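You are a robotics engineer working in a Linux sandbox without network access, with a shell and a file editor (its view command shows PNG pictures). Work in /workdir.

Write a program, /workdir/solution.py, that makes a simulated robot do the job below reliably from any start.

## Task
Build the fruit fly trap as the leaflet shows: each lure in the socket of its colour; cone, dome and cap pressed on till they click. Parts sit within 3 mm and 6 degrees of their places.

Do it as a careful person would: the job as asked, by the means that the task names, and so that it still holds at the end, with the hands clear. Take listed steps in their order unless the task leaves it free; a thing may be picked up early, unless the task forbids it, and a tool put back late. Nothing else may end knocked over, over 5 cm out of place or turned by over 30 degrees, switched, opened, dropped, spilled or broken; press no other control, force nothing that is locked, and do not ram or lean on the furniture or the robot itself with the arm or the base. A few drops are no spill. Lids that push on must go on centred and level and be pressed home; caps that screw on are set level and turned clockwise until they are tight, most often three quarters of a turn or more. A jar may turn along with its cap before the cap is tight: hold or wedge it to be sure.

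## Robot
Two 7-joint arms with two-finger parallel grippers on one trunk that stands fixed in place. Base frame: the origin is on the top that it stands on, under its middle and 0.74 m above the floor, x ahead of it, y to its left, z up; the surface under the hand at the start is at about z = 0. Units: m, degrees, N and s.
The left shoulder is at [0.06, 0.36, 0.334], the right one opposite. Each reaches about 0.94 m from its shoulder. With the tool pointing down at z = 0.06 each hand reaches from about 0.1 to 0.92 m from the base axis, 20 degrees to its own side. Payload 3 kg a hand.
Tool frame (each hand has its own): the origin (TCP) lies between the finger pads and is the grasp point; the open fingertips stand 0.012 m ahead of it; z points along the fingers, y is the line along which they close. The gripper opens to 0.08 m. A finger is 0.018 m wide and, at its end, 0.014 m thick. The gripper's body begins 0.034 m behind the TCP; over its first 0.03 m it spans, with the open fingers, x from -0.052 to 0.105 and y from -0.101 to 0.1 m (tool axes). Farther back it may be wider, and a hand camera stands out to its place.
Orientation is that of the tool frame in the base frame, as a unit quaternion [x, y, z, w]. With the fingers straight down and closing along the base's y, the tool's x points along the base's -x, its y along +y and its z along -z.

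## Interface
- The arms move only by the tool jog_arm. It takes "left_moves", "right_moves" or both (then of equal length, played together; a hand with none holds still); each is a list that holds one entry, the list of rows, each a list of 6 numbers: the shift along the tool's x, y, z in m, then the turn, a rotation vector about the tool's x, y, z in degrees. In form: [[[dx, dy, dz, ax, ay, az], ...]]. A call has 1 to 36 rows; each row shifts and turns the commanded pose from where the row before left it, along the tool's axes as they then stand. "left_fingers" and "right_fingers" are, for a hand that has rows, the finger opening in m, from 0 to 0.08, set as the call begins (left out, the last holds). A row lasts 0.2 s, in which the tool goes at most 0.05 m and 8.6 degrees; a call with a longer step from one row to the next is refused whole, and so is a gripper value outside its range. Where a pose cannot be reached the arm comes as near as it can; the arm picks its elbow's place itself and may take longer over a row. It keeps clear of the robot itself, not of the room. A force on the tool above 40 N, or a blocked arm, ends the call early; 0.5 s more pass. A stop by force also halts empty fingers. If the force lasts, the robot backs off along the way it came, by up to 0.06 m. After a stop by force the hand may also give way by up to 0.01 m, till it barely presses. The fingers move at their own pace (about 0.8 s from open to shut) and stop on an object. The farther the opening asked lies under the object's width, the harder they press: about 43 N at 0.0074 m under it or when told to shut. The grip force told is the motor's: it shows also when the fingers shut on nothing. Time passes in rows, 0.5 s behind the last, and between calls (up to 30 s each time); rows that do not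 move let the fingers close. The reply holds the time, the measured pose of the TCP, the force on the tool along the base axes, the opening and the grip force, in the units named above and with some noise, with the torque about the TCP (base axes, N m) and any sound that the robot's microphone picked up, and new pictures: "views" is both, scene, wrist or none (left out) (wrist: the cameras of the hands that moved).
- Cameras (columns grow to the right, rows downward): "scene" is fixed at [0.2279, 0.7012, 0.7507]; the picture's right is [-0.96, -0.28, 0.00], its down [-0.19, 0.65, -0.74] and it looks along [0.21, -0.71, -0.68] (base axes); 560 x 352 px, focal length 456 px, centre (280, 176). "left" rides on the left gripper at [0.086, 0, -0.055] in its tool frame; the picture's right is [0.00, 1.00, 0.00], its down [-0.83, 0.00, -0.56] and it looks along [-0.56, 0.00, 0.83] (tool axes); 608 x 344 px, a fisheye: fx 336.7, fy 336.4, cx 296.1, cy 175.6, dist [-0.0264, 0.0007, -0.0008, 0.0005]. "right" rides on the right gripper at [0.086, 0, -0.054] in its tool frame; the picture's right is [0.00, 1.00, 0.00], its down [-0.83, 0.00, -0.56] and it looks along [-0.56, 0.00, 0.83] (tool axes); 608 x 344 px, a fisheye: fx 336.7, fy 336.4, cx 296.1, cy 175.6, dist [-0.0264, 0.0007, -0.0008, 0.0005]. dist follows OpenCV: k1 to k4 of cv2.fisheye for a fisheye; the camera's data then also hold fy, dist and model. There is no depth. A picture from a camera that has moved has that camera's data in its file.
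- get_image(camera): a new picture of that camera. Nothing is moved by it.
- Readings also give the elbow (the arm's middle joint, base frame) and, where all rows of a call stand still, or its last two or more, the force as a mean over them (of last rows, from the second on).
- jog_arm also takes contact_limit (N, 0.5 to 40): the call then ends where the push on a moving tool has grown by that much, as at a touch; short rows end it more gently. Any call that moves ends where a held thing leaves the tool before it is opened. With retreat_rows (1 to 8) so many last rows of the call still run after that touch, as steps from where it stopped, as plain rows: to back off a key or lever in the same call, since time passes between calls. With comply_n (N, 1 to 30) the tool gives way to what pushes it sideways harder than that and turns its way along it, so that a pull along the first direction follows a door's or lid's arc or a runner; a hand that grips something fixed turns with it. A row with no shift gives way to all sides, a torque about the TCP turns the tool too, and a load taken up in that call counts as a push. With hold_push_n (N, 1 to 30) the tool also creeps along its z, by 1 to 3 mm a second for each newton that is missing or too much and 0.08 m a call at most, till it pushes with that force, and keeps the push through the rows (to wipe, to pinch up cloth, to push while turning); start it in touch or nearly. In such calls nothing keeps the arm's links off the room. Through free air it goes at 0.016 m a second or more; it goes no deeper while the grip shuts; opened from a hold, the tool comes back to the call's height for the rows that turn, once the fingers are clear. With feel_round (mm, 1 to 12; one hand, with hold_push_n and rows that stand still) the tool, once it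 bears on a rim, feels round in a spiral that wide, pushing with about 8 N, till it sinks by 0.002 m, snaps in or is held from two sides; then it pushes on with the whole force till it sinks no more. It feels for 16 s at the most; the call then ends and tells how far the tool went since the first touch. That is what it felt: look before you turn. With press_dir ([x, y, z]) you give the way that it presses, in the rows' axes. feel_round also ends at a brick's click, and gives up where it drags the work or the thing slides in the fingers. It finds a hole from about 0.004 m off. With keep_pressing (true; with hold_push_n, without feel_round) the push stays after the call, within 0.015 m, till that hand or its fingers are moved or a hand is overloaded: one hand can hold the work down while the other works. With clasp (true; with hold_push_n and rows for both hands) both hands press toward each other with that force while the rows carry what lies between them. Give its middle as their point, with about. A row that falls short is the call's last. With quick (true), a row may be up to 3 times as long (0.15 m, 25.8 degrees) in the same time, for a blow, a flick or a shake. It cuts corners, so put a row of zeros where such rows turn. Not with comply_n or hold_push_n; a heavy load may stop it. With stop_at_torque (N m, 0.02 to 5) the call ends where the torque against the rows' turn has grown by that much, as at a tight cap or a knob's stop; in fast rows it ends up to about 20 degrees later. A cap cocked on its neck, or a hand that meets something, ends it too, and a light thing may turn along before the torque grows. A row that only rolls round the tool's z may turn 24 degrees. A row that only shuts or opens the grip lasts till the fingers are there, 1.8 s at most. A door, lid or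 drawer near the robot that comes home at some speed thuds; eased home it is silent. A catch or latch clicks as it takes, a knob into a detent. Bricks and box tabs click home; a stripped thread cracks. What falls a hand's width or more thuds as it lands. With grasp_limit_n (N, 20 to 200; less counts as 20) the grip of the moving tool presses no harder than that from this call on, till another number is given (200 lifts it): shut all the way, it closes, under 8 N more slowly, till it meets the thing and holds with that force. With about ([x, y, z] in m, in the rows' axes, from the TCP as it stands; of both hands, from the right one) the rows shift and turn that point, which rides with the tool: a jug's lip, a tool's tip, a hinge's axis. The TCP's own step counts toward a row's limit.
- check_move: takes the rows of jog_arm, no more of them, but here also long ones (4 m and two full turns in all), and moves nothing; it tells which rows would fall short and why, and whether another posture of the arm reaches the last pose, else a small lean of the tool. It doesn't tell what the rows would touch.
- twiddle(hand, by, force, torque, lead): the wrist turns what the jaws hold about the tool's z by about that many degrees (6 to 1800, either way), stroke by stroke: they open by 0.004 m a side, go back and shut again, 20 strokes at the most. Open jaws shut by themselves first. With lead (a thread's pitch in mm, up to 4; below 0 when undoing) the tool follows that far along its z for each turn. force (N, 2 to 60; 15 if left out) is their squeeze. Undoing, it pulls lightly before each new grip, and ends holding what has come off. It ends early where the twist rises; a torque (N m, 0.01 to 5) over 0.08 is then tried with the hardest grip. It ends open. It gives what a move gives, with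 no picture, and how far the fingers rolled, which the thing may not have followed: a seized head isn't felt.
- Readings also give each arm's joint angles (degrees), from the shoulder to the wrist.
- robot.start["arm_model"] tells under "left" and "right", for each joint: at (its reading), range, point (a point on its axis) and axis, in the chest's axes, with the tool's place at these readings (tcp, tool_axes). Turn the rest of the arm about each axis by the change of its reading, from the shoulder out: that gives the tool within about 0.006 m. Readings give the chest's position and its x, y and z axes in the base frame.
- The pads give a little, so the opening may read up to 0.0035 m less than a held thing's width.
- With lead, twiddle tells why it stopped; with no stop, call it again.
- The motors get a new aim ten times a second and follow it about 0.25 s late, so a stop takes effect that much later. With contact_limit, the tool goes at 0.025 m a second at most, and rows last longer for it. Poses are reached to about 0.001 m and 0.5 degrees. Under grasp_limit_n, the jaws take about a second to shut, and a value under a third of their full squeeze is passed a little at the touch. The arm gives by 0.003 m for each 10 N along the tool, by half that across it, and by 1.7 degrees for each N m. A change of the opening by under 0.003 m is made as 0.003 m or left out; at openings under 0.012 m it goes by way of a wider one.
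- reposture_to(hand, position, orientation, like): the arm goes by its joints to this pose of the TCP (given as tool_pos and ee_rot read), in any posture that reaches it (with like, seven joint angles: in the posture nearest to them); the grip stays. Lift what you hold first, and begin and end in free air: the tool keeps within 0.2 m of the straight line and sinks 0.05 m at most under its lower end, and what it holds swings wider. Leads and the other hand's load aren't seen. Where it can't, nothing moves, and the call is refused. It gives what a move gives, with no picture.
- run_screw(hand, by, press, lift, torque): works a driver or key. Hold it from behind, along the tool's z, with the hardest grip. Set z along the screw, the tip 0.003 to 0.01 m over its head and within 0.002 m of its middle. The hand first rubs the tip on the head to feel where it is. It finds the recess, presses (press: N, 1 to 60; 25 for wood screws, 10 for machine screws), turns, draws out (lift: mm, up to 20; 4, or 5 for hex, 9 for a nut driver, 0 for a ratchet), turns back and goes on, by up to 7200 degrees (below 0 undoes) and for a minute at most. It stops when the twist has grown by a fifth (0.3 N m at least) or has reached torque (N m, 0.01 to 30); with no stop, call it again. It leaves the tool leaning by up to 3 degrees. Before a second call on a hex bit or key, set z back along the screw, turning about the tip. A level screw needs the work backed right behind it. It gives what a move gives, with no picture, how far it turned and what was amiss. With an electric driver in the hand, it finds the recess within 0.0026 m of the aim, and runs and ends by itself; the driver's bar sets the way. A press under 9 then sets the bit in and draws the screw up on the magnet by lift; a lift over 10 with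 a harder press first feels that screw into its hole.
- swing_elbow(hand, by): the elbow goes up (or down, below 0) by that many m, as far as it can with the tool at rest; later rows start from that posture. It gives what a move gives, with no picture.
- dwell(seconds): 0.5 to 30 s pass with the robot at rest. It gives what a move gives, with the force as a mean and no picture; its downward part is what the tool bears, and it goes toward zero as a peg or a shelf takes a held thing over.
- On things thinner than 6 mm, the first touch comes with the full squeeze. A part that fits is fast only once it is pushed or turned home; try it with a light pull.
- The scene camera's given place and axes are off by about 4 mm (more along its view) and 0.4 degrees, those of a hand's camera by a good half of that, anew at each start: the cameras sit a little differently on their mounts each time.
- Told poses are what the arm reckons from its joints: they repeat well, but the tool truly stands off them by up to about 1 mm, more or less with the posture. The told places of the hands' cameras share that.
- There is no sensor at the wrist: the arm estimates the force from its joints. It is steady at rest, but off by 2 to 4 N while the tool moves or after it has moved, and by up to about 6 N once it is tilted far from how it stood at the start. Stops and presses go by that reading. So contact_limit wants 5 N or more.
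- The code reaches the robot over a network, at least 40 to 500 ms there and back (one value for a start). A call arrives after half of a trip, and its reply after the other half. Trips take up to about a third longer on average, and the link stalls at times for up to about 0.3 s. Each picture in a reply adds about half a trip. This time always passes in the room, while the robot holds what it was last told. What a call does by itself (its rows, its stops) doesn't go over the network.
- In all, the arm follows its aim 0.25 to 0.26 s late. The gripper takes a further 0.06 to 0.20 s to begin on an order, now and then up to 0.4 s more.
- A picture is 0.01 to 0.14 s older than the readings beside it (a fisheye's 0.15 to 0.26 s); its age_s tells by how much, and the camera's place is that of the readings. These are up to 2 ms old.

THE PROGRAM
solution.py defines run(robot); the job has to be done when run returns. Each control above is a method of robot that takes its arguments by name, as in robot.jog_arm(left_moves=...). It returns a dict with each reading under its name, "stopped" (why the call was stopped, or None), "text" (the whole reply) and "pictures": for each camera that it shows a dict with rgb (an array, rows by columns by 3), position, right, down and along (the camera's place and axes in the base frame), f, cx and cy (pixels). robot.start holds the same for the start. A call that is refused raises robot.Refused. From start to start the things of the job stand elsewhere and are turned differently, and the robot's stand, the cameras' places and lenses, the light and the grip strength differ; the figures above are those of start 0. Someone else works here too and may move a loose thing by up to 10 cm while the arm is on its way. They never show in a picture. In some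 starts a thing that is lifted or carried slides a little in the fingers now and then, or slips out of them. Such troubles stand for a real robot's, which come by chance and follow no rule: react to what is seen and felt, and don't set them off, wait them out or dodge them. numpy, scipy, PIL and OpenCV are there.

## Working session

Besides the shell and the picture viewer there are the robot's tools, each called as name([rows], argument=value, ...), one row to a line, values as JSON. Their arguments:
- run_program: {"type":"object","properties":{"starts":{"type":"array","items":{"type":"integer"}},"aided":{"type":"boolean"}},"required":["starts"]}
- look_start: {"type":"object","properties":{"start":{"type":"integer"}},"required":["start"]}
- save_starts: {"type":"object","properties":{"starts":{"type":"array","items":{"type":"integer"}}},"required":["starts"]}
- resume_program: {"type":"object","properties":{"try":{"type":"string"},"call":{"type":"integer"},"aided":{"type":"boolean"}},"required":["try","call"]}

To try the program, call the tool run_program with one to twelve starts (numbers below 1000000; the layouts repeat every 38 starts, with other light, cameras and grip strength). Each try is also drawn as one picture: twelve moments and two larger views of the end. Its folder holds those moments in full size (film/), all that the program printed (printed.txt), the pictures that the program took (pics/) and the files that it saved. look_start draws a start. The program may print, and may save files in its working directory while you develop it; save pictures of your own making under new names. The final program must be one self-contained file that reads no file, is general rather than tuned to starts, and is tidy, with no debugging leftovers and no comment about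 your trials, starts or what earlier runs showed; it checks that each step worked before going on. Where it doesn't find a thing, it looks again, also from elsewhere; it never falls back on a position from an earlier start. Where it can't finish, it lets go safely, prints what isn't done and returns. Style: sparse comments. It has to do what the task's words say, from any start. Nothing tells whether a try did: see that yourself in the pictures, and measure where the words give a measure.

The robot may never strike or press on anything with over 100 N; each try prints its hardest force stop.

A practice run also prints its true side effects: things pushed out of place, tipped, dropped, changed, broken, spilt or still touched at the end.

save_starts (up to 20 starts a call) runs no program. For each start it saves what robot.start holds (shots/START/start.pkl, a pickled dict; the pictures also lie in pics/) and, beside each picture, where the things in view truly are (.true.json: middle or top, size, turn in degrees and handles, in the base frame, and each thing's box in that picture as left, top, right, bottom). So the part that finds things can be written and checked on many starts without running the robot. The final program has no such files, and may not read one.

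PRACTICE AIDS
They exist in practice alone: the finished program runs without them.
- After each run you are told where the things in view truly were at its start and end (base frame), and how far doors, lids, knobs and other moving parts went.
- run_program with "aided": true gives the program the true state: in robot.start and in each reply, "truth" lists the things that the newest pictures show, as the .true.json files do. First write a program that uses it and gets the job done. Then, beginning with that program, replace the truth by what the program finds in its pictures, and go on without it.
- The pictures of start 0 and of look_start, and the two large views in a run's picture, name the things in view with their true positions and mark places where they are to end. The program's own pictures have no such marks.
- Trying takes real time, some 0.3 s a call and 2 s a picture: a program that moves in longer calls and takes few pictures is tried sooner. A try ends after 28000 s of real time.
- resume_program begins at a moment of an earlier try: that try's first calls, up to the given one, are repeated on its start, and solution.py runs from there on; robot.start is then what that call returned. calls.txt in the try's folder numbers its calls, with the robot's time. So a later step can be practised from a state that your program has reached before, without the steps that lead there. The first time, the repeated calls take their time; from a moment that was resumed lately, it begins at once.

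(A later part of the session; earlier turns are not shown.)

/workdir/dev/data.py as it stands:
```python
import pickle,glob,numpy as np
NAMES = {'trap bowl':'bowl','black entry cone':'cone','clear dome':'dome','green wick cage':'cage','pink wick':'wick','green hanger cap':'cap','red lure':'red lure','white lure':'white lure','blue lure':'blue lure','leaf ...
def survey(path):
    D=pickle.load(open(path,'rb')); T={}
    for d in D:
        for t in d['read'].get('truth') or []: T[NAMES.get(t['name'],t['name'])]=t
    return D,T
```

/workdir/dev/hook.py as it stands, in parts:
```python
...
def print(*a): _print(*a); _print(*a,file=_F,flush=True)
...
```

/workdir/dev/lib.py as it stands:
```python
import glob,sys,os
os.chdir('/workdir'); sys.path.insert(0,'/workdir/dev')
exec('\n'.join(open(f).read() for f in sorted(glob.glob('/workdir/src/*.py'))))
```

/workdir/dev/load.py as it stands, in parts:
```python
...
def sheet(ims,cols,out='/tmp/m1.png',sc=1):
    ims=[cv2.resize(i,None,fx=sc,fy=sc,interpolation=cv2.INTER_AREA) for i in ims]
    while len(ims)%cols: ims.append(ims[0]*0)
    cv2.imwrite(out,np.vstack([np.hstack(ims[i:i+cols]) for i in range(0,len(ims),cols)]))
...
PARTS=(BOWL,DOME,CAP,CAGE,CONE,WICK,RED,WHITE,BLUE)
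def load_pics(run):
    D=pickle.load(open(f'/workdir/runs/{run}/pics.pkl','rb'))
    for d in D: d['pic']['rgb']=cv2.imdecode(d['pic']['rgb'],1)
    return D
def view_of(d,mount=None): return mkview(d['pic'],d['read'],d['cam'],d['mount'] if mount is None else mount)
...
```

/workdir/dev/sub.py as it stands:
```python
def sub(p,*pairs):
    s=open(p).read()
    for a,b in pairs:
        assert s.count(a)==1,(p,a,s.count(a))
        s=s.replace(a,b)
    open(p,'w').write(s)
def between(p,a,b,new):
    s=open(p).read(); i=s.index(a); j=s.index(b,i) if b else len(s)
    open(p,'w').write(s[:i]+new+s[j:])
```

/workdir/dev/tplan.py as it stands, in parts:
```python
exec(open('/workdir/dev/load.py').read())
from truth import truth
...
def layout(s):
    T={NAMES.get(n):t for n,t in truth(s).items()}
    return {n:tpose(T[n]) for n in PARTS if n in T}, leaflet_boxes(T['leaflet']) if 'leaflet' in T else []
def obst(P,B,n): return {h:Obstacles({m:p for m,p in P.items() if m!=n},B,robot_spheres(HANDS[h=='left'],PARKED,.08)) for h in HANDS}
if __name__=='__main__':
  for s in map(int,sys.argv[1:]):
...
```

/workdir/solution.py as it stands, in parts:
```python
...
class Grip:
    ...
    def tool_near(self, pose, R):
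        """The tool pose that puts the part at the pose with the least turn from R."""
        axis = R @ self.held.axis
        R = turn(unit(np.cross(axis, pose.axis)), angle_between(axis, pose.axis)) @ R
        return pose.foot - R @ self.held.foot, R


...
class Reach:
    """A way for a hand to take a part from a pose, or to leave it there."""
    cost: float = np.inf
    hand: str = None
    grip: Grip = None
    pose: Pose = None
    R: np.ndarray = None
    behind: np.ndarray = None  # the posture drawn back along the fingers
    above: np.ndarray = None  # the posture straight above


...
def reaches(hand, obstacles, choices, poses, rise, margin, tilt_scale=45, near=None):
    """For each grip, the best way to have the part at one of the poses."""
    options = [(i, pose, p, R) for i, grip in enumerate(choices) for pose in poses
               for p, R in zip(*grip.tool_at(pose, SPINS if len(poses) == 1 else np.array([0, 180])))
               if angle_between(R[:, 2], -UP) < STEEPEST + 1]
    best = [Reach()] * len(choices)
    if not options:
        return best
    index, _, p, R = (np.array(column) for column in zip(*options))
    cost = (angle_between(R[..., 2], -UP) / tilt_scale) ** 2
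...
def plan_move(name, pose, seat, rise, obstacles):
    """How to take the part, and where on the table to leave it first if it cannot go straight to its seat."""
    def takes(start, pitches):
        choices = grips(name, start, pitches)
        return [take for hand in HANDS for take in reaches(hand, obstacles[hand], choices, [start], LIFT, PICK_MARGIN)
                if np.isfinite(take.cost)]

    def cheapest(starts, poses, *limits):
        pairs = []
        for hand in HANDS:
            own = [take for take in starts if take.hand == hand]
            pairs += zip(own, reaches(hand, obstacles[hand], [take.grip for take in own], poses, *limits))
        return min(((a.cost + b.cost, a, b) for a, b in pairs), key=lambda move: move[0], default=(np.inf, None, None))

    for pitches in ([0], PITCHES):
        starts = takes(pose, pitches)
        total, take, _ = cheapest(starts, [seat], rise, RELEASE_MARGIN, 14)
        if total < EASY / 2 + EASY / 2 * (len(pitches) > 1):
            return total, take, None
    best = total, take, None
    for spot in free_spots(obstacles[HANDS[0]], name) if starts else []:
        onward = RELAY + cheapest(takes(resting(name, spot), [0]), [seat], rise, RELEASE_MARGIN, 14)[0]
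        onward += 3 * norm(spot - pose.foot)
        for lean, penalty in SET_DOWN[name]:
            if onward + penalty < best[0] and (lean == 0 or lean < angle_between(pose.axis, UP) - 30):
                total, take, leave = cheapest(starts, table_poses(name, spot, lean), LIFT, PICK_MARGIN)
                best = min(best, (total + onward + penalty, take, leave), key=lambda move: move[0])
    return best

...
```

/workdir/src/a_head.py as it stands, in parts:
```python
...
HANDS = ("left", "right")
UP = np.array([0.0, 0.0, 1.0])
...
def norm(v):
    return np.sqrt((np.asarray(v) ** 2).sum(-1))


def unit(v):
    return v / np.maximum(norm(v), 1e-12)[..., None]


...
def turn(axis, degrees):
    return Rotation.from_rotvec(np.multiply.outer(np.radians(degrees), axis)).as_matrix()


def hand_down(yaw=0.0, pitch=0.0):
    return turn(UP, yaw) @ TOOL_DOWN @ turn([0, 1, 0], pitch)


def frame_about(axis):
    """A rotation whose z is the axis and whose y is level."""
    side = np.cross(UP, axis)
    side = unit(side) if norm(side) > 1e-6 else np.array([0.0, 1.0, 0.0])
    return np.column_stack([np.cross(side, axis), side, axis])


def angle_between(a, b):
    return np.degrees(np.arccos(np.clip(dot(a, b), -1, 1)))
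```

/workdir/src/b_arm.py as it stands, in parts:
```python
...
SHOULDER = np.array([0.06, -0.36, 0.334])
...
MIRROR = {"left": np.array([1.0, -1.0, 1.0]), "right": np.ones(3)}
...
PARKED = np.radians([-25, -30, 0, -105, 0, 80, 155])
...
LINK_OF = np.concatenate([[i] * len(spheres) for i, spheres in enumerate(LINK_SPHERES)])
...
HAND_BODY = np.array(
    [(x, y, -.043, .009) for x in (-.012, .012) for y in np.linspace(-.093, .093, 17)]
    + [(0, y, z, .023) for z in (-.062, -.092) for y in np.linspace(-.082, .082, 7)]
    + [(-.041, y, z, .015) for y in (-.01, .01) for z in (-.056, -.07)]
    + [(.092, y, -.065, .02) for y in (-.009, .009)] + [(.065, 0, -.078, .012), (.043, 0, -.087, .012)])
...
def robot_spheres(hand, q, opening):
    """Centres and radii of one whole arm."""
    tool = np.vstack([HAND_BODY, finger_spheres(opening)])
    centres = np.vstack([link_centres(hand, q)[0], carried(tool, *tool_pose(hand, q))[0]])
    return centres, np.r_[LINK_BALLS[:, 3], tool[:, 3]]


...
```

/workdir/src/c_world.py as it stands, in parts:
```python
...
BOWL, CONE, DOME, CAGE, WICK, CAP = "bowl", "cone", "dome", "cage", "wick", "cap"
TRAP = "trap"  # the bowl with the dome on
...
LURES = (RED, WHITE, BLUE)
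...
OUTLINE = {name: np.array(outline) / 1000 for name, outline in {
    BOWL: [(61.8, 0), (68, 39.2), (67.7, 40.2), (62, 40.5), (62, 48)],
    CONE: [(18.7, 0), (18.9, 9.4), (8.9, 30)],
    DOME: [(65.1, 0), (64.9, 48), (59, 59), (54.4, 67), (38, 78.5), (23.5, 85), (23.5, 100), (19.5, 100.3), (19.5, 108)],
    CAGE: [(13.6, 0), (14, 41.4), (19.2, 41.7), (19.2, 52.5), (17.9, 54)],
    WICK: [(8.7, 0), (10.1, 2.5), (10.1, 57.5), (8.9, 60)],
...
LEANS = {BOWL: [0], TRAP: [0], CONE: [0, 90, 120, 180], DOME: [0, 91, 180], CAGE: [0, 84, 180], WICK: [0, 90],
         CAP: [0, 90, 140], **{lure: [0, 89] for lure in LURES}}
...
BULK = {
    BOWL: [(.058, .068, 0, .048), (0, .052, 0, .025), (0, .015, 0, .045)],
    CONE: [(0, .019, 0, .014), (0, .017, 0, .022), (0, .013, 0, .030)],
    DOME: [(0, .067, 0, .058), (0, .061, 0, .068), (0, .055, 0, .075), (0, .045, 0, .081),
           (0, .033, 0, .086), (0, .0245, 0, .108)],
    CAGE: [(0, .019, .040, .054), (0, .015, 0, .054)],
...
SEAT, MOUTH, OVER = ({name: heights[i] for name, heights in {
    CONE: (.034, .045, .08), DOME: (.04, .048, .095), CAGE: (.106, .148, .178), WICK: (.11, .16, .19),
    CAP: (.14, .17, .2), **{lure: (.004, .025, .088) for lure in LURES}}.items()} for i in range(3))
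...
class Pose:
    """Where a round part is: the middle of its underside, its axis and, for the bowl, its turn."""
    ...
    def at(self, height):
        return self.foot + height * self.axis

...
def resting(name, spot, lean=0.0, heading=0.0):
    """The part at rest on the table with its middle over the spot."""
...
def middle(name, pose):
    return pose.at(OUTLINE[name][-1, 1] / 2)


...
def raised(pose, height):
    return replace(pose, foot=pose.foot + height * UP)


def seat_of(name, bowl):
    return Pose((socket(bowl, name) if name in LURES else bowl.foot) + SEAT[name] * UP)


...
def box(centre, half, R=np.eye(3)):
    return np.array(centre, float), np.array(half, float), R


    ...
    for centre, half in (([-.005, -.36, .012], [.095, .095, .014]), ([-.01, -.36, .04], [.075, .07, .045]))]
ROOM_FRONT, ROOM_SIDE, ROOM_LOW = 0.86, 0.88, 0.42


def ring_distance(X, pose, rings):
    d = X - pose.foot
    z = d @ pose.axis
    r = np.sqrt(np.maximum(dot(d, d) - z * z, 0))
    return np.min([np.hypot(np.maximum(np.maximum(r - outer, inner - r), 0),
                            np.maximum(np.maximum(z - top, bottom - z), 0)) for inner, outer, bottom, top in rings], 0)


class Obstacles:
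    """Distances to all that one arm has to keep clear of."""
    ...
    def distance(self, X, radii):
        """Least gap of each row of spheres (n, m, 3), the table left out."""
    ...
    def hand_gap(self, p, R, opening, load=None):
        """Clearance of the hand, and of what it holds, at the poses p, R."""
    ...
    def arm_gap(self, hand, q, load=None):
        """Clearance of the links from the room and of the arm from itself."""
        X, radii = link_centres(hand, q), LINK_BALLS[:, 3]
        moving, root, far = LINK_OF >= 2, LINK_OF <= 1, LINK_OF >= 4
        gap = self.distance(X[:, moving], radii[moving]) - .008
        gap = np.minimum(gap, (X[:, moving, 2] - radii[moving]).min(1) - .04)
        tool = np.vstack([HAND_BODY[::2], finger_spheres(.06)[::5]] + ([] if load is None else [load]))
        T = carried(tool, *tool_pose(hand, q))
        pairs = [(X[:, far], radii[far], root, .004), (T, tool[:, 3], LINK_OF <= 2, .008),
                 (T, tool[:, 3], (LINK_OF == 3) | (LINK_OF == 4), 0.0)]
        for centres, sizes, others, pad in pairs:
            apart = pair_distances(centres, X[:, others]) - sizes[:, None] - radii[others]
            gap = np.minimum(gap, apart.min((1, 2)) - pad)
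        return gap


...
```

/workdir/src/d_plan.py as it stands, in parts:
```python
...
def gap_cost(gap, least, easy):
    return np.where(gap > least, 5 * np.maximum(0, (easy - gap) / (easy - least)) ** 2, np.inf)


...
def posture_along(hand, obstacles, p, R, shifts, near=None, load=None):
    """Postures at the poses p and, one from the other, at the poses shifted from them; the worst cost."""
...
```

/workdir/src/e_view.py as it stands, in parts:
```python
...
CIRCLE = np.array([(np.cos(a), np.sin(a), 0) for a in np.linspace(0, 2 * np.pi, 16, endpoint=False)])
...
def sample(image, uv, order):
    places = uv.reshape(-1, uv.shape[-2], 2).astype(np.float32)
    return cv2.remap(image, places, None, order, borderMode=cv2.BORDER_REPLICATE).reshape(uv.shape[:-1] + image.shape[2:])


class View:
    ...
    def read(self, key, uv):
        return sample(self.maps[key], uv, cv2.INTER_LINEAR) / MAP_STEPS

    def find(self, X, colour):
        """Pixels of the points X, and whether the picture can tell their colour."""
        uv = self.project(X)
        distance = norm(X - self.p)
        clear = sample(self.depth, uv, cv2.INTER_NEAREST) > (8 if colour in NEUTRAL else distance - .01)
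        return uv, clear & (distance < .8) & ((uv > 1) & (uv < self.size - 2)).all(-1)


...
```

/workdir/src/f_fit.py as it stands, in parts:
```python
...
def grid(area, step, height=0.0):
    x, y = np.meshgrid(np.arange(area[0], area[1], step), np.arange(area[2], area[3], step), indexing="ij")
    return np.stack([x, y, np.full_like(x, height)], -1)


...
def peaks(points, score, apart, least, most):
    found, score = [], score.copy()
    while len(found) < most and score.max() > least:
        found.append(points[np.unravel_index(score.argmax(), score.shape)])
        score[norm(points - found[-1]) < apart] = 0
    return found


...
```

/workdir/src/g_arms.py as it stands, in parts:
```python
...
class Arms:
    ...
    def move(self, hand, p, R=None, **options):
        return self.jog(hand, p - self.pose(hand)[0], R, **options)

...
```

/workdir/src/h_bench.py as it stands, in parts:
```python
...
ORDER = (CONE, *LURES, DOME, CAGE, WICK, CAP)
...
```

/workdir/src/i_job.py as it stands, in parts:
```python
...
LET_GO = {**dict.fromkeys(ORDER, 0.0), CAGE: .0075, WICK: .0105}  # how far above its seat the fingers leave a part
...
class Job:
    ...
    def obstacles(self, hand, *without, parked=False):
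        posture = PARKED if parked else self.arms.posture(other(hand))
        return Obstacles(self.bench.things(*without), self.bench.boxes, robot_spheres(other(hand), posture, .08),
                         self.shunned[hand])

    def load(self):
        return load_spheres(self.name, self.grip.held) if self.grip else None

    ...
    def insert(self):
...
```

```bash
cd /workdir && cat > src/d_tgrasp.py <<'E'


# ---------------------------------------------------------------- choosing grasps

# Where on its axis a part is held: as a rule, and when it stands on its head.
HOLD = {CONE: (.0135, .004), DOME: (.099, .094), CAGE: (.048, .008), WICK: (.053, .008), CAP: (.027, .015),
        **{lure: (.055, .008) for lure in LURES}}
# Other places by which a part may be drawn out of a tight spot.
WAIST = {CAGE: (.024, .008), WICK: (.03, .008), CAP: (.008,), **{lure: (.034, .02, .006) for lure in LURES}}
# The leans at which a part may be let go on the table, with what each costs.
SET_DOWN = {name: [(0, 0)] + [(lean, 30 + lean / 9) for lean in LEANS[name][1:]] for name in HOLD}
for squat in (CONE, CAP):
    SET_DOWN[squat] += [(12, 5), (24, 10)]
SPINS = np.arange(0, 360, 15.0)
PITCHES = np.arange(-168, 181, 12.0)
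HOVER, LIFT, STEEPEST = 0.07, 0.06, 74
PICK_MARGIN, RELEASE_MARGIN = 0.022, 0.012  # how much wider than the part the fingers open
EASY, RELAY = 7.0, 7.0


@dataclass
class Grip:
    held: Pose  # in the tool's frame
    width: float

    def tool_at(self, pose, spin):
        R = frame_about(pose.axis) @ turn(UP, spin) @ frame_about(self.held.axis).T
        return pose.foot - R @ self.held.foot, R

    def tool_near(self, pose, R):
        """The tool pose that puts the part at the pose with the least turn from R."""
        axis = R @ self.held.axis
        R = turn(unit(np.cross(axis, pose.axis)), angle_between(axis, pose.axis)) @ R
        return pose.foot - R @ self.held.foot, R


@dataclass
class Reach:
    """A way for a hand to take a part from a pose, or to leave it there."""
    cost: float = np.inf
    hand: str = None
    grip: Grip = None
    opening: float = None
    pose: Pose = None
    R: np.ndarray = None
    behind: np.ndarray = None  # the posture drawn back along the fingers
    above: np.ndarray = None  # the posture straight above


def cheapest(ways):
    return min(ways, key=lambda way: way.cost, default=Reach())


def tip_depth(tilt):
    return .012 * np.cos(np.radians(tilt)) + .009 * np.abs(np.sin(np.radians(tilt)))


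def lean_of(pose):
    return angle_between(pose.axis, UP)


def grips(name, pose, pitches, place=None):
    """Grips across the part, with the fingers at these angles to its axis."""
    lean, found = lean_of(pose), []
    place = place or HOLD[name][int(lean > 135)]
    width = 2 * np.interp(place + np.linspace(-.009, .006, 6), *OUTLINE[name].T[::-1]).max()
    for pitch in pitches:
        tilt = abs(lean - abs(pitch))
        height = place + tip_depth(min(abs(pitch), STEEPEST)) - .012
        axis = hand_down(0, pitch).T @ UP
        aside = max(0, tip_depth(tilt) + .0012 - pose.at(height)[2]) if 45 < lean < 135 else 0
        held = Pose(aside * unit(UP - axis * axis[2]) - height * axis, axis)
        body = ring_distance(HAND_BODY[:, :3], held, BULK[name]) - HAND_BODY[:, 3]
        if tilt < STEEPEST and body.min() > .002:
            found.append(Grip(held, width))
    return found


def spare_grips(name, pose):
    """All grips that serve to shift a part: anywhere along it, or by its two ends."""
    found = [grip for place in (None, *WAIST.get(name, ())) for grip in grips(name, pose, PITCHES, place)]
    length = BULK[name][-1][3]
    if name != DOME:
        found += [Grip(Pose(np.array([0, -length / 2, ahead]), np.array([0, 1.0, 0])), length)
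                  for ahead in (0, .006, .0095)]
    return found


def reaches(hand, obstacles, choices, poses, rise, margin, tilt_scale=45, near=None):
    """For each grip, the best way to have the part at one of the poses."""
    options = [(i, pose, p, R) for i, grip in enumerate(choices) for pose in poses
               for p, R in zip(*grip.tool_at(pose, SPINS if len(poses) == 1 else np.array([0, 180])))
               if angle_between(R[:, 2], -UP) < STEEPEST + 1]
    best = [Reach()] * len(choices)
    if not options:
        return best
    index, _, p, R = (np.array(column) for column in zip(*options))
    opening = np.minimum(.08, [choices[i].width + margin for i in index])
    lowest = p[:, 2] - np.abs(R[:, 2]) @ [.009, .01, .012] - np.abs(R[:, 2, 1]) * opening / 2
    cost = np.where(lowest > (0 if len(poses) == 1 else -.005), (angle_between(R[..., 2], -UP) / tilt_scale) ** 2, np.inf)
    failures = sum((norm(p - bad_p) < .03) & (norm((R - bad_R).reshape(-1, 9)) < .6) for bad_p, bad_R in obstacles.shunned)
    cost += np.where(failures > 1, np.inf, 8 * failures)
    for width in set(opening):
        rows = np.flatnonzero((opening == width) & np.isfinite(cost))
        if len(rows):
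            back = -R[rows, :, 2]
            gaps = [obstacles.hand_gap(p[rows] + shift, R[rows], width)
                    for shift in (0, .02 * back, .045 * back, HOVER * back, .03 * UP, rise * UP)]
            cost[rows] += gap_cost(np.min(gaps, 0), .002, .014)
    rows = np.flatnonzero(np.isfinite(cost))
    if len(rows):
        near = None if near is None else np.tile(near, (len(rows), 1))
        chain, strain = posture_along(hand, obstacles, p[rows], R[rows], [-HOVER * R[rows, :, 2], rise * UP], near)
        for row, total, behind, above in zip(rows, cost[rows] + strain, *chain[1:]):
            i, pose = options[row][:2]
            if total < best[i].cost:
                best[i] = Reach(total, hand, choices[i], opening[row], pose, R[row], behind, above)
    return best


def flipped(name, pose):
    return Pose(pose.at(OUTLINE[name][-1, 1]), -pose.axis)


def takes(obstacles, choices, pose, margin=PICK_MARGIN):
    return [take for hand in HANDS for take in reaches(hand, obstacles[hand], choices, [pose], LIFT, margin) if take.hand]


def table_poses(name, spot, lean):
    return [resting(name, spot, lean, heading) for heading in (SPINS if lean % 180 else [0])]


def free_spots(obstacles, name):
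    points = grid((.26, .53, -.46, .47), .02, .02)
    room = obstacles.distance(points.reshape(-1, 1, 3), 0).reshape(points.shape[:2]) - OUTLINE[name][:, 0].max()
    merit = np.minimum(room, .12) - .1 * np.abs(points[..., 0] - .38) - .03 * np.abs(points[..., 1])
    return peaks(points, merit * (room > .035), .11, 0, 7)


def plan_move(name, pose, seat, rise, obstacles):
    """How to take the part, and where on the table to leave it first if it cannot go straight to its seat."""
    def best_pair(starts, poses, *limits):
        pairs = []
        for hand in HANDS:
            own = [take for take in starts if take.hand == hand]
            pairs += zip(own, reaches(hand, obstacles[hand], [take.grip for take in own], poses, *limits))
        return min(((a.cost + b.cost, a, b) for a, b in pairs), key=lambda move: move[0], default=(np.inf, None, None))

    ends = [pose, flipped(name, pose)] if name == WICK and lean_of(pose) > 45 else [pose]
    for pitches, enough in (([0], EASY / 2), (PITCHES, EASY)):
        starts = [take for end in ends for take in takes(obstacles, grips(name, end, pitches), end)]
        total, take, _ = best_pair(starts, [seat], rise, RELEASE_MARGIN, 14)
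        if total < enough:
            return total, take, None
    best = total, take, None
    for spot in free_spots(obstacles[HANDS[0]], name) if starts else []:
        upright = resting(name, spot)
        onward = best_pair(takes(obstacles, grips(name, upright, [0, -12, 12]), upright), [seat], rise, RELEASE_MARGIN, 14)[0]
        onward += RELAY + 3 * norm(spot - pose.foot)
        for lean, penalty in SET_DOWN[name]:
            if onward + penalty < best[0] and (lean == 0 or lean < lean_of(pose) - 45):
                total, take, leave = best_pair(starts, table_poses(name, spot, lean), LIFT, RELEASE_MARGIN)
                best = min(best, (total + onward + penalty, take, leave), key=lambda move: move[0])
    return best


def plan_shift(name, pose, obstacles):
    """Any grasp that gets the part away from where it is."""
    choices = spare_grips(name, pose)
    return cheapest(replace(take, cost=take.cost + doubt) for margin, doubt in ((PICK_MARGIN, 0), (RELEASE_MARGIN, 4))
                    for take in takes(obstacles, choices, pose, margin))
E
python - <<'E'
import sys; sys.path.insert(0,'dev')
from sub import *
sub('src/c_world.py',("(X[:, moving, 2] - radii[moving]).min(1) - .04)","(X[..., 2] - radii - OVER_TABLE[LINK_OF])[:, moving].min(1))"),
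("ROOM_FRONT, ROOM_SIDE, ROOM_LOW = 0.86, 0.88, 0.42\n","ROOM_FRONT, ROOM_SIDE, ROOM_LOW = 0.86, 0.88, 0.42\nOVER_TABLE = np.array([0, 0, .04, .04, .03, .018, .008])  # how far each link keeps from the table\n"))
E
cat > dev/mc.py <<'E'
exec(open('/workdir/dev/load.py').read())
from tplan import layout
import time
def surface(name,pose):
    o=np.vstack([OUTLINE[name]]+[[(.003,.057)]]*(name==CAP)); t=np.linspace(0,len(o)-1,len(o)*4)
    r=np.interp(t,np.arange(len(o)),o[:,0]); z=np.interp(t,np.arange(len(o)),o[:,1])
    ring=CIRCLE@frame_about(pose.axis).T
    return (pose.foot+z[:,None,None]*pose.axis+r[:,None,None]*ring).reshape(-1,3)
def obst(P,B,n): return {h:Obstacles({m:p for m,p in P.items() if m!=n},B,robot_spheres(HANDS[h=='left'],PARKED,.08)) for h in HANDS}
def true_gap(P,B,n,pose):
    X=surface(n,pose); g=[1]
    for m,p in P.items():
        if m==n: continue
        if m in (BOWL,TRAP): g.append((norm((X-p.foot)[:,:2])-np.interp(X[:,2],[0,.04],[.0618,.068])).min())
        else: g.append(ring_distance(X,p,BULK[m]).min()-1e-4)
    for c,h,R in B: g.append(norm(np.maximum(np.abs((X-c)@R)-(h-.003),0)).min()-1e-4)
    for h in HANDS: g.append((norm((X-SHOULDER*MIRROR[h])[:,:2])-.08).min())
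    g.append((norm(X[:,:2])-.052).min())
    return min(g)
def scene(seed):
    rng=np.random.default_rng(seed)
    while True:
        s=int(rng.integers(38)); P,B=layout(s)
        if all(n in P for n in PARTS) and B: break
    B=list(B)
    for n in (1,3):
        while True:
            c=np.array([rng.uniform(.15,.5),rng.uniform(-.5,.5),.012])
            if all(norm(c-p.foot)>.07+OUTLINE[m][:,0].max()+.015*n for m,p in P.items()) and min(norm(c-b[0]) for b in B)>.15: break
        B.append(box(c,[.023,.012+.014*n,.014]))
    k=int(rng.choice([0,1,2,3,4,5,6,7],p=[.14,.14,.14,.14,.02,.14,.14,.14])); name=ORDER[k]; bowl=P[BOWL]
    for n in ORDER[:k]: P[n]=seat_of(n,bowl)
    if k>4:
        for n in (BOWL,CONE,DOME)+LURES: del P[n]
        P[TRAP]=bowl
    home=P[name].foot
    while True:
        f=0 if rng.random()<.6 else rng.random(); spot=home+(bowl.foot-home)*f+rng.normal(0,.025,3)
        leans=LEANS[name][1:]; lean=rng.choice(leans,p={CONE:[.1,.8,.1],CAGE:[.85,.15],DOME:[1,0],CAP:[.6,.4]}.get(name,[1.]))
        hd=rng.uniform(0,360); pose=resting(name,spot,lean,hd)
        if true_gap(P,B,name,pose)>0: break
    if name in LURES+(WICK,CAP):
        d=turn(UP,hd+90)[:,0]*.002
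        for _ in range(int(rng.exponential(25))):
            nxt=replace(pose,foot=pose.foot+d)
            if true_gap(P,B,name,nxt)<0: break
            pose=nxt
    P[name]=pose
    return s,name,P,B,bowl
def away(name,take,P,B):
    ob=obst(P,B,name)[take.hand]; best=Reach()
    for lean,pen in sorted(SET_DOWN[name],key=lambda o:o[1]):
        for spot in free_spots(ob,name):
            if pen<best.cost:
                w,=reaches(take.hand,ob,[take.grip],table_poses(name,spot,lean),LIFT,RELEASE_MARGIN)
                best=cheapest([best,replace(w,cost=w.cost+pen+3*norm(spot-take.pose.foot))])
    return best
def pitch(g): return 'E' if abs(g.held.axis[1])>.9 else round(np.degrees(np.arctan2(g.held.axis[0],-g.held.axis[2])))
def settle(name,pose): return resting(name,middle(name,pose)) if lean_of(pose)<40 else pose
def solve(seed):
    s,name,P,B,bowl=scene(seed); t=time.time(); g=true_gap(P,B,name,P[name])
    txt='%d L%d %s lean %d at %s gap %.0f:'%(seed,s,name,lean_of(P[name]),middle(name,P[name])[:2].round(2),g*1000)
    seat=raised(seat_of(name,bowl),LET_GO[name]+.004); ok=False
    for k in range(6):
        c,take,leave=plan_move(name,P[name],seat,OVER[name]-SEAT[name],obst(P,B,name))
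        if np.isfinite(c):
            txt+=' %s%s:%.0f'%(take.hand[0],pitch(take.grip),c)
            if leave is None: ok=True; break
            P[name]=settle(name,leave.pose); txt+='>%d'%lean_of(leave.pose); continue
        near=sorted((n for n in P if n in ORDER[ORDER.index(name):] and norm(middle(n,P[n])-middle(name,P[name]))<.16),key=lambda n:norm(middle(n,P[n])-middle(name,P[name])))
        for n in near:
            take=plan_shift(n,P[n],obst(P,B,n))
            if take.hand: break
        else: break
        w=away(n,take,P,B)
        if not w.hand: txt+=' NOWHERE'; break
        P[n]=settle(n,w.pose); txt+=' [%s %s%s:%.0f>%d]'%(n if n!=name else 'shift',take.hand[0],pitch(take.grip),take.cost,lean_of(w.pose))
    return txt+(' OK' if ok else ' FAIL')+' %.0fs'%(time.time()-t)
if __name__=='__main__':
    for seed in range(int(sys.argv[1]),int(sys.argv[2])): print(solve(seed),flush=True)
E
export OMP_NUM_THREADS=1 OPENBLAS_NUM_THREADS=1; (timeout 500 python dev/mc.py 0 60 > /tmp/mc0.txt 2>&1 &) ; timeout 500 python dev/mc.py 60 120 > /tmp/mc1.txt 2>&1; sleep 20; cat /tmp/mc0.txt /tmp/mc1.txt
```

```text
0 L32 cap lean 89 at [ 0.27 -0.08] gap 49: l-36:12 OK 3s
1 L17 white lure lean 89 at [0.11 0.13] gap 7: [shift r84:6>89] l-48:14>0 r12:3 OK 5s
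2 L31 cap lean 89 at [0.23 0.05] gap 97: r72:19>12 r0:1 OK 5s
3 L30 cage lean 84 at [ 0.18 -0.18] gap 107: [shift l-84:0>84] r-72:41 OK 4s
4 L27 wick lean 89 at [0.42 0.32] gap 65: r72:16>0 l0:3 OK 2s
5 L25 wick lean 89 at [ 0.2  -0.21] gap 95: r-48:15>0 l0:3 OK 3s
6 L16 wick lean 89 at [ 0.38 -0.14] gap 63: l72:14>0 r0:3 OK 3s
7 L35 wick lean 89 at [ 0.32 -0.33] gap 152: l72:14>0 l-12:3 OK 4s
8 L27 blue lure lean 89 at [0.24 0.52] gap 76: l60:21>0 l12:3 OK 3s
9 L16 blue lure lean 89 at [0.38 0.13] gap 38: l-48:14>0 l12:3 OK 4s
10 L36 wick lean 89 at [0.39 0.06] gap 97: r72:13>0 r0:3 OK 3s
11 L5 cage lean 84 at [ 0.48 -0.33] gap 110: r-36:10 OK 2s
12 L23 wick lean 89 at [ 0.24 -0.26] gap 96: l72:14>0 l0:3 OK 3s
13 L32 cap lean 140 at [ 0.44 -0.37] gap 154: l120:49>89 r-36:15 OK 9s
14 L5 white lure lean 89 at [0.37 0.35] gap 60: l72:14>0 l-12:3 OK 3s
15 L35 cap lean 89 at [0.53 0.13] gap 3: FAIL 0s
16 L20 wick lean 89 at [0.45 0.12] gap 90: r72:14>0 r0:3 OK 3s
17 L32 wick lean 89 at [ 0.41 -0.15] gap 132: r72:13>0 l0:3 OK 4s
18 L33 cap lean 140 at [0.15 0.09] gap 47: r-84:51>89 l-48:13 OK 6s
19 L13 cap lean 140 at [ 0.29 -0.12] gap 23: l144:55>89 l-48:15 OK 7s
20 L33 wick lean 89 at [ 0.12 -0.21] gap 62: l72:16>0 r0:3 OK 2s
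21 L23 wick lean 89 at [ 0.4 -0.1] gap 21: l-48:15>0 l0:3 OK 3s
22 L13 blue lure lean 89 at [0.41 0.18] gap 89: r72:15>0 l-12:4 OK 4s
23 L1 blue lure lean 89 at [0.48 0.41] gap 39: l-48:21>0 r0:3 OK 2s
24 L21 cage lean 84 at [ 0.36 -0.34] gap 58: r-36:12 OK 3s
25 L19 red lure lean 89 at [0.32 0.16] gap 13: [shift r108:0>89] [shift r96:0>89] [shift r96:0>89] [shift r96:0>89] [shift r96:0>89] [shift r96:0>89] FAIL 11s
26 L32 blue lure lean 89 at [0.23 0.19] gap 63: [shift rE:0>89] r72:14>0 r12:3 OK 6s
27 L0 wick lean 89 at [ 0.29 -0.26] gap 62: l72:15>0 r0:3 OK 3s
28 L25 white lure lean 89 at [0.3  0.53] gap 89: l-48:14>0 l12:3 OK 2s
29 L35 cap lean 140 at [0.41 0.12] gap 49: l120:49>89 r72:18>12 r0:1 OK 8s
30 L4 red lure lean 89 at [0.17 0.3 ] gap 19: [shift r-108:1>89] [shift r-108:0>89] [shift r-108:0>89] [shift r-108:0>89] [shift r-108:0>89] [shift r-108:0>89] FAIL 9s
31 L20 red lure lean 89 at [0.19 0.55] gap 129: l72:22>0 l-12:3 OK 2s
32 L33 blue lure lean 89 at [0.32 0.14] gap 110: r72:15>0 r0:3 OK 2s
33 L33 white lure lean 89 at [0.29 0.03] gap 24: [shift rE:0>89] [shift r96:0>89] [shift r96:0>89] [shift r96:0>89] [shift r96:0>89] [shift r96:0>89] FAIL 12s
34 L0 cap lean 140 at [ 0.36 -0.06] gap 110: r-108:49>89 l-36:12 OK 8s
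35 L3 white lure lean 89 at [0.38 0.29] gap 72: l-48:15>0 r0:4 OK 3s
36 L6 blue lure lean 89 at [0.16 0.43] gap 8: l72:23>0 r-12:3 OK 2s
37 L6 blue lure lean 89 at [0.18 0.44] gap 45: l-48:17>0 r-12:3 OK 2s
38 L9 cone lean 119 at [0.26 0.07] gap 16: [shift r-132:0>119] [shift r120:0>89] r72:27>23 r0:1 OK 10s
39 L37 cage lean 84 at [ 0.19 -0.17] gap 28: [shift lE:3>84] l72:14>0 l0:2 OK 5s
40 L21 white lure lean 89 at [0.35 0.29] gap 101: l72:18>0 r0:3 OK 2s
41 L25 cone lean 119 at [0.42 0.02] gap 36: FAIL 0s
42 L3 cage lean 84 at [ 0.26 -0.09] gap 137: l72:15>0 r-12:3 OK 4s
43 L19 cap lean 89 at [ 0.55 -0.22] gap 138: r-48:13 OK 3s
44 L25 wick lean 89 at [ 0.25 -0.24] gap 1: l72:14>0 l0:3 OK 3s
45 L35 blue lure lean 89 at [0.31 0.28] gap 97: r72:15>0 r12:4 OK 4s
46 L19 cap lean 89 at [ 0.57 -0.34] gap 257: r-48:16 OK 3s
47 L3 wick lean 89 at [0.21 0.03] gap 32: r-48:15 OK 3s
48 L4 red lure lean 89 at [0.16 0.29] gap 18: [shift r-108:4>89] [shift r-108:0>89] [shift r-108:0>89] [shift r-108:0>89] [shift r-108:0>89] [shift r-108:0>89] FAIL 10s
49 L1 blue lure lean 89 at [0.44 0.5 ] gap 88: l72:14>0 l0:3 OK 2s
50 L27 red lure lean 89 at [0.31 0.64] gap 63: [shift l-96:0>89] l72:19>0 l12:3 OK 5s
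51 L35 white lure lean 89 at [0.17 0.24] gap 46: [shift r-108:1>89] [shift r-96:0>89] l-48:24>0 r12:5 OK 7s
52 L36 cone lean 119 at [0.39 0.01] gap 25: [shift l-120:1>119] [shift l-120:0>119] [shift l-120:0>119] [shift l-120:0>119] [shift l-120:0>119] [shift l-120:0>119] FAIL 20s
53 L0 wick lean 89 at [ 0.39 -0.24] gap 84: l72:14>0 l-12:3 OK 6s
54 L19 blue lure lean 89 at [0.41 0.23] gap 77: [shift r-84:0>89] l72:14>0 l0:3 OK 6s
55 L36 blue lure lean 89 at [0.54 0.12] gap 2: FAIL 0s
56 L13 cone lean 119 at [0.44 0.08] gap 14: [red lure r0:0>0] [shift r-120:0>89] r60:21>12 l0:1 OK 13s
57 L25 red lure lean 89 at [0.41 0.24] gap 58: [shift rE:0>89] r72:15>0 r0:3 OK 3s
58 L19 cap lean 140 at [ 0.52 -0.3 ] gap 208: r-108:49>89 l-36:12 OK 8s
59 L31 cone lean 119 at [0.36 0.19] gap 1: [shift r-96:0>89] l-48:16 OK 5s
60 L6 white lure lean 89 at [0.43 0.14] gap 42: r72:20>0 r-12:3 OK 3s
61 L16 cone lean 119 at [0.35 0.08] gap 25: [shift l132:0>89] l-48:18 OK 6s
62 L17 cap lean 89 at [ 0.15 -0.22] gap 50: l-48:16 OK 2s
63 L17 white lure lean 89 at [0.13 0.19] gap 28: [blue lure r-12:0>0] [shift rE:3>89] r72:14>0 l0:3 OK 6s
64 L19 cage lean 84 at [ 0.31 -0.48] gap 165: r-36:10 OK 2s
65 L6 blue lure lean 89 at [0.15 0.43] gap 22: FAIL 0s
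66 L35 cap lean 89 at [0.44 0.1 ] gap 40: r84:22>23 r0:1 OK 5s
67 L21 wick lean 89 at [ 0.39 -0.09] gap 199: l72:14>0 r0:3 OK 4s
68 L18 cage lean 84 at [ 0.25 -0.4 ] gap 13: [shift rE:4>84] r60:14>0 r0:2 OK 3s
69 L25 cone lean 119 at [ 0.41 -0.01] gap 64: [shift l96:5>89] l-48:17 OK 7s
70 L24 white lure lean 89 at [0.38 0.2 ] gap 70: r72:15>0 r12:4 OK 3s
71 L36 wick lean 89 at [0.35 0.07] gap 95: r72:14>0 r0:3 OK 3s
72 L36 blue lure lean 89 at [0.49 0.06] gap 40: [shift rE:0>89] [shift rE:0>89] [shift rE:0>89] [shift rE:0>89] [shift rE:0>89] [shift rE:0>89] FAIL 15s
73 L31 red lure lean 89 at [0.25 0.17] gap 51: l72:16>0 r-12:3 OK 3s
74 L7 wick lean 89 at [ 0.23 -0.13] gap 40: [shift rE:11>89] r72:13>0 l0:3 OK 4s
75 L25 cone lean 180 at [0.45 0.02] gap 24: l-144:53>119 [shift l132:0>89] l-48:20 OK 12s
76 L21 cap lean 140 at [ 0.2  -0.28] gap 56: l120:50>89 r-36:13 OK 8s
77 L24 cage lean 84 at [ 0.47 -0.19] gap 87: l60:12>0 r0:2 OK 3s
78 L27 cage lean 84 at [0.46 0.1 ] gap 72: l-60:22 OK 1s
79 L4 cone lean 89 at [0.23 0.2 ] gap 94: r-48:18 OK 2s
80 L27 red lure lean 89 at [0.37 0.57] gap 1: [shift lE:4>89] l-48:18>0 l0:3 OK 2s
81 L16 cone lean 119 at [0.43 0.09] gap 70: [shift r120:0>89] l-48:19 OK 7s
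82 L27 cone lean 119 at [0.4  0.41] gap 33: [shift l144:5>119] [shift r-120:0>89] r72:22>23 l0:1 OK 8s
83 L20 blue lure lean 89 at [0.39 0.36] gap 88: r72:15>0 r12:4 OK 2s
84 L24 blue lure lean 89 at [0.18 0.32] gap 20: r-48:15>0 r-12:4 OK 3s
85 L27 blue lure lean 89 at [0.2  0.49] gap 83: l-48:15>0 l12:3 OK 2s
86 L36 white lure lean 89 at [0.39 0.41] gap 4: l-48:38>0 r12:3 OK 2s
87 L23 cone lean 119 at [0.46 0.32] gap 49: [red lure r0:0>0] FAIL 2s
88 L19 red lure lean 89 at [0.34 0.11] gap 1: l-48:14>0 r0:3 OK 2s
89 L32 red lure lean 89 at [0.26 0.13] gap 24: [blue lure r0:0>0] l72:29>0 r0:3 OK 4s
90 L24 cone lean 89 at [ 0.39 -0.03] gap 40: l-48:16 OK 3s
91 L27 wick lean 89 at [0.42 0.21] gap 73: l72:13>0 l0:3 OK 3s
92 L17 blue lure lean 89 at [0.12 0.06] gap 53: [shift r-96:0>89] r72:14>0 r0:3 OK 2s
93 L36 cage lean 84 at [ 0.15 -0.07] gap 95: r-36:12 OK 2s
94 L1 white lure lean 89 at [0.22 0.54] gap 130: [shift l120:1>89] [shift l120:1>89] [shift l120:1>89] [shift l120:1>89] [shift l120:1>89] [shift l120:1>89] FAIL 11s
95 L17 cage lean 84 at [ 0.47 -0.36] gap 38: r-36:10 OK 1s
96 L31 red lure lean 89 at [0.26 0.06] gap 38: r-48:17>0 r-12:3 OK 3s
97 L5 cage lean 84 at [ 0.34 -0.23] gap 85: l60:18>0 l0:2 OK 2s
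98 L35 white lure lean 89 at [0.26 0.29] gap 48: r72:24>0 r12:5 OK 2s
99 L36 white lure lean 89 at [0.17 0.5 ] gap 66: l-48:15>0 l12:4 OK 3s
100 L31 red lure lean 89 at [0.29 0.2 ] gap 31: [shift r84:0>89] l60:19>0 r-12:3 OK 5s
101 L35 red lure lean 89 at [0.2  0.15] gap 0: [shift r108:4>89] [shift r-96:0>89] l-48:21>0 r0:3 OK 6s
102 L16 red lure lean 89 at [0.36 0.37] gap 59: l-48:14>0 r0:3 OK 2s
103 L20 cone lean 119 at [0.29 0.21] gap 16: [shift r108:0>89] r-48:17 OK 7s
104 L26 blue lure lean 89 at [0.21 0.31] gap 49: [shift r-60:1>89] l-48:20>0 r0:3 OK 5s
105 L10 blue lure lean 89 at [0.4  0.01] gap 21: [shift l108:4>89] [shift l96:0>89] [shift l96:0>89] [shift l96:0>89] [shift l96:0>89] [shift l96:0>89] FAIL 14s
106 L20 red lure lean 89 at [0.16 0.39] gap 0: [white lure r-24:1>0] [white lure r-12:0>0] [white lure r-12:0>0] [white lure r-12:0>0] [white lure r-12:0>0] [white lure r-12:0>0] FAIL 14s
107 L4 cone lean 119 at [0.18 0.22] gap 75: [red lure r60:2>0] [shift r-72:5>89] r-48:17 OK 8s
108 L0 red lure lean 89 at [0.1  0.22] gap 52: [shift rE:8>89] [shift r-96:0>89] r72:15>0 r0:3 OK 5s
109 L21 red lure lean 89 at [0.48 0.27] gap 25: r72:14>0 r0:3 OK 3s
110 L35 cage lean 84 at [ 0.53 -0.04] gap 85: l72:14>0 r0:2 OK 3s
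111 L18 red lure lean 89 at [ 0.3  -0.05] gap 52: [shift l-84:0>89] l72:16>0 r-12:5 OK 7s
112 L7 wick lean 89 at [ 0.25 -0.22] gap 90: l72:16>0 r0:3 OK 3s
113 L10 cap lean 89 at [ 0.16 -0.06] gap 79: [shift l-96:0>89] r-36:15 OK 7s
114 L6 wick lean 89 at [0.37 0.02] gap 55: r72:16>0 r0:3 OK 3s
115 L23 blue lure lean 89 at [0.18 0.19] gap 60: [shift rE:1>89] r72:14>0 l-12:3 OK 6s
116 L6 red lure lean 89 at [0.1  0.21] gap 13: FAIL 0s
117 L5 cap lean 89 at [0.35 0.17] gap 55: l-48:13 OK 3s
118 L35 wick lean 89 at [ 0.32 -0.14] gap 120: l72:14>0 l-12:3 OK 6s
119 L16 wick lean 89 at [ 0.44 -0.16] gap 53: [shift lE:2>89] r72:13>0 l0:3 OK 5s
```

```bash
cd /workdir && cat > dev/t14.py <<'E'
exec(open('/workdir/dev/load.py').read())
ims=[]
for run in sorted(r for r in os.listdir('runs') if r[:3] in ('016','017','020'))[:24]:
    V=[view_of(d) for d in load_pics(run) if d['tag']=='survey']
    X=grid((-.2,.9,-.9,.95),.005); tot=np.zeros(X.shape); c=np.zeros(X.shape[:2])+.01
    for v in V:
        uv,clear=v.find(X,None); w=clear/norm(X-v.p)**4
        tot+=w[...,None]*sample(v.rgb.astype(np.float32),uv,cv2.INTER_LINEAR); c+=w
    im=np.clip(tot/c[...,None]*1.3,0,255).astype(np.uint8)[::-1,::-1,::-1].copy()
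    px=lambda x,y:(int((.95-y)/.005),int((.9-x)/.005))
    cv2.rectangle(im,px(.24,-.56),px(.58,.56),(0,255,0),1); cv2.putText(im,run,(3,12),0,.4,(0,255,255))
    ims.append(im)
sheet(ims,5)
E
python dev/t14.py
```

```text
(no output)
```

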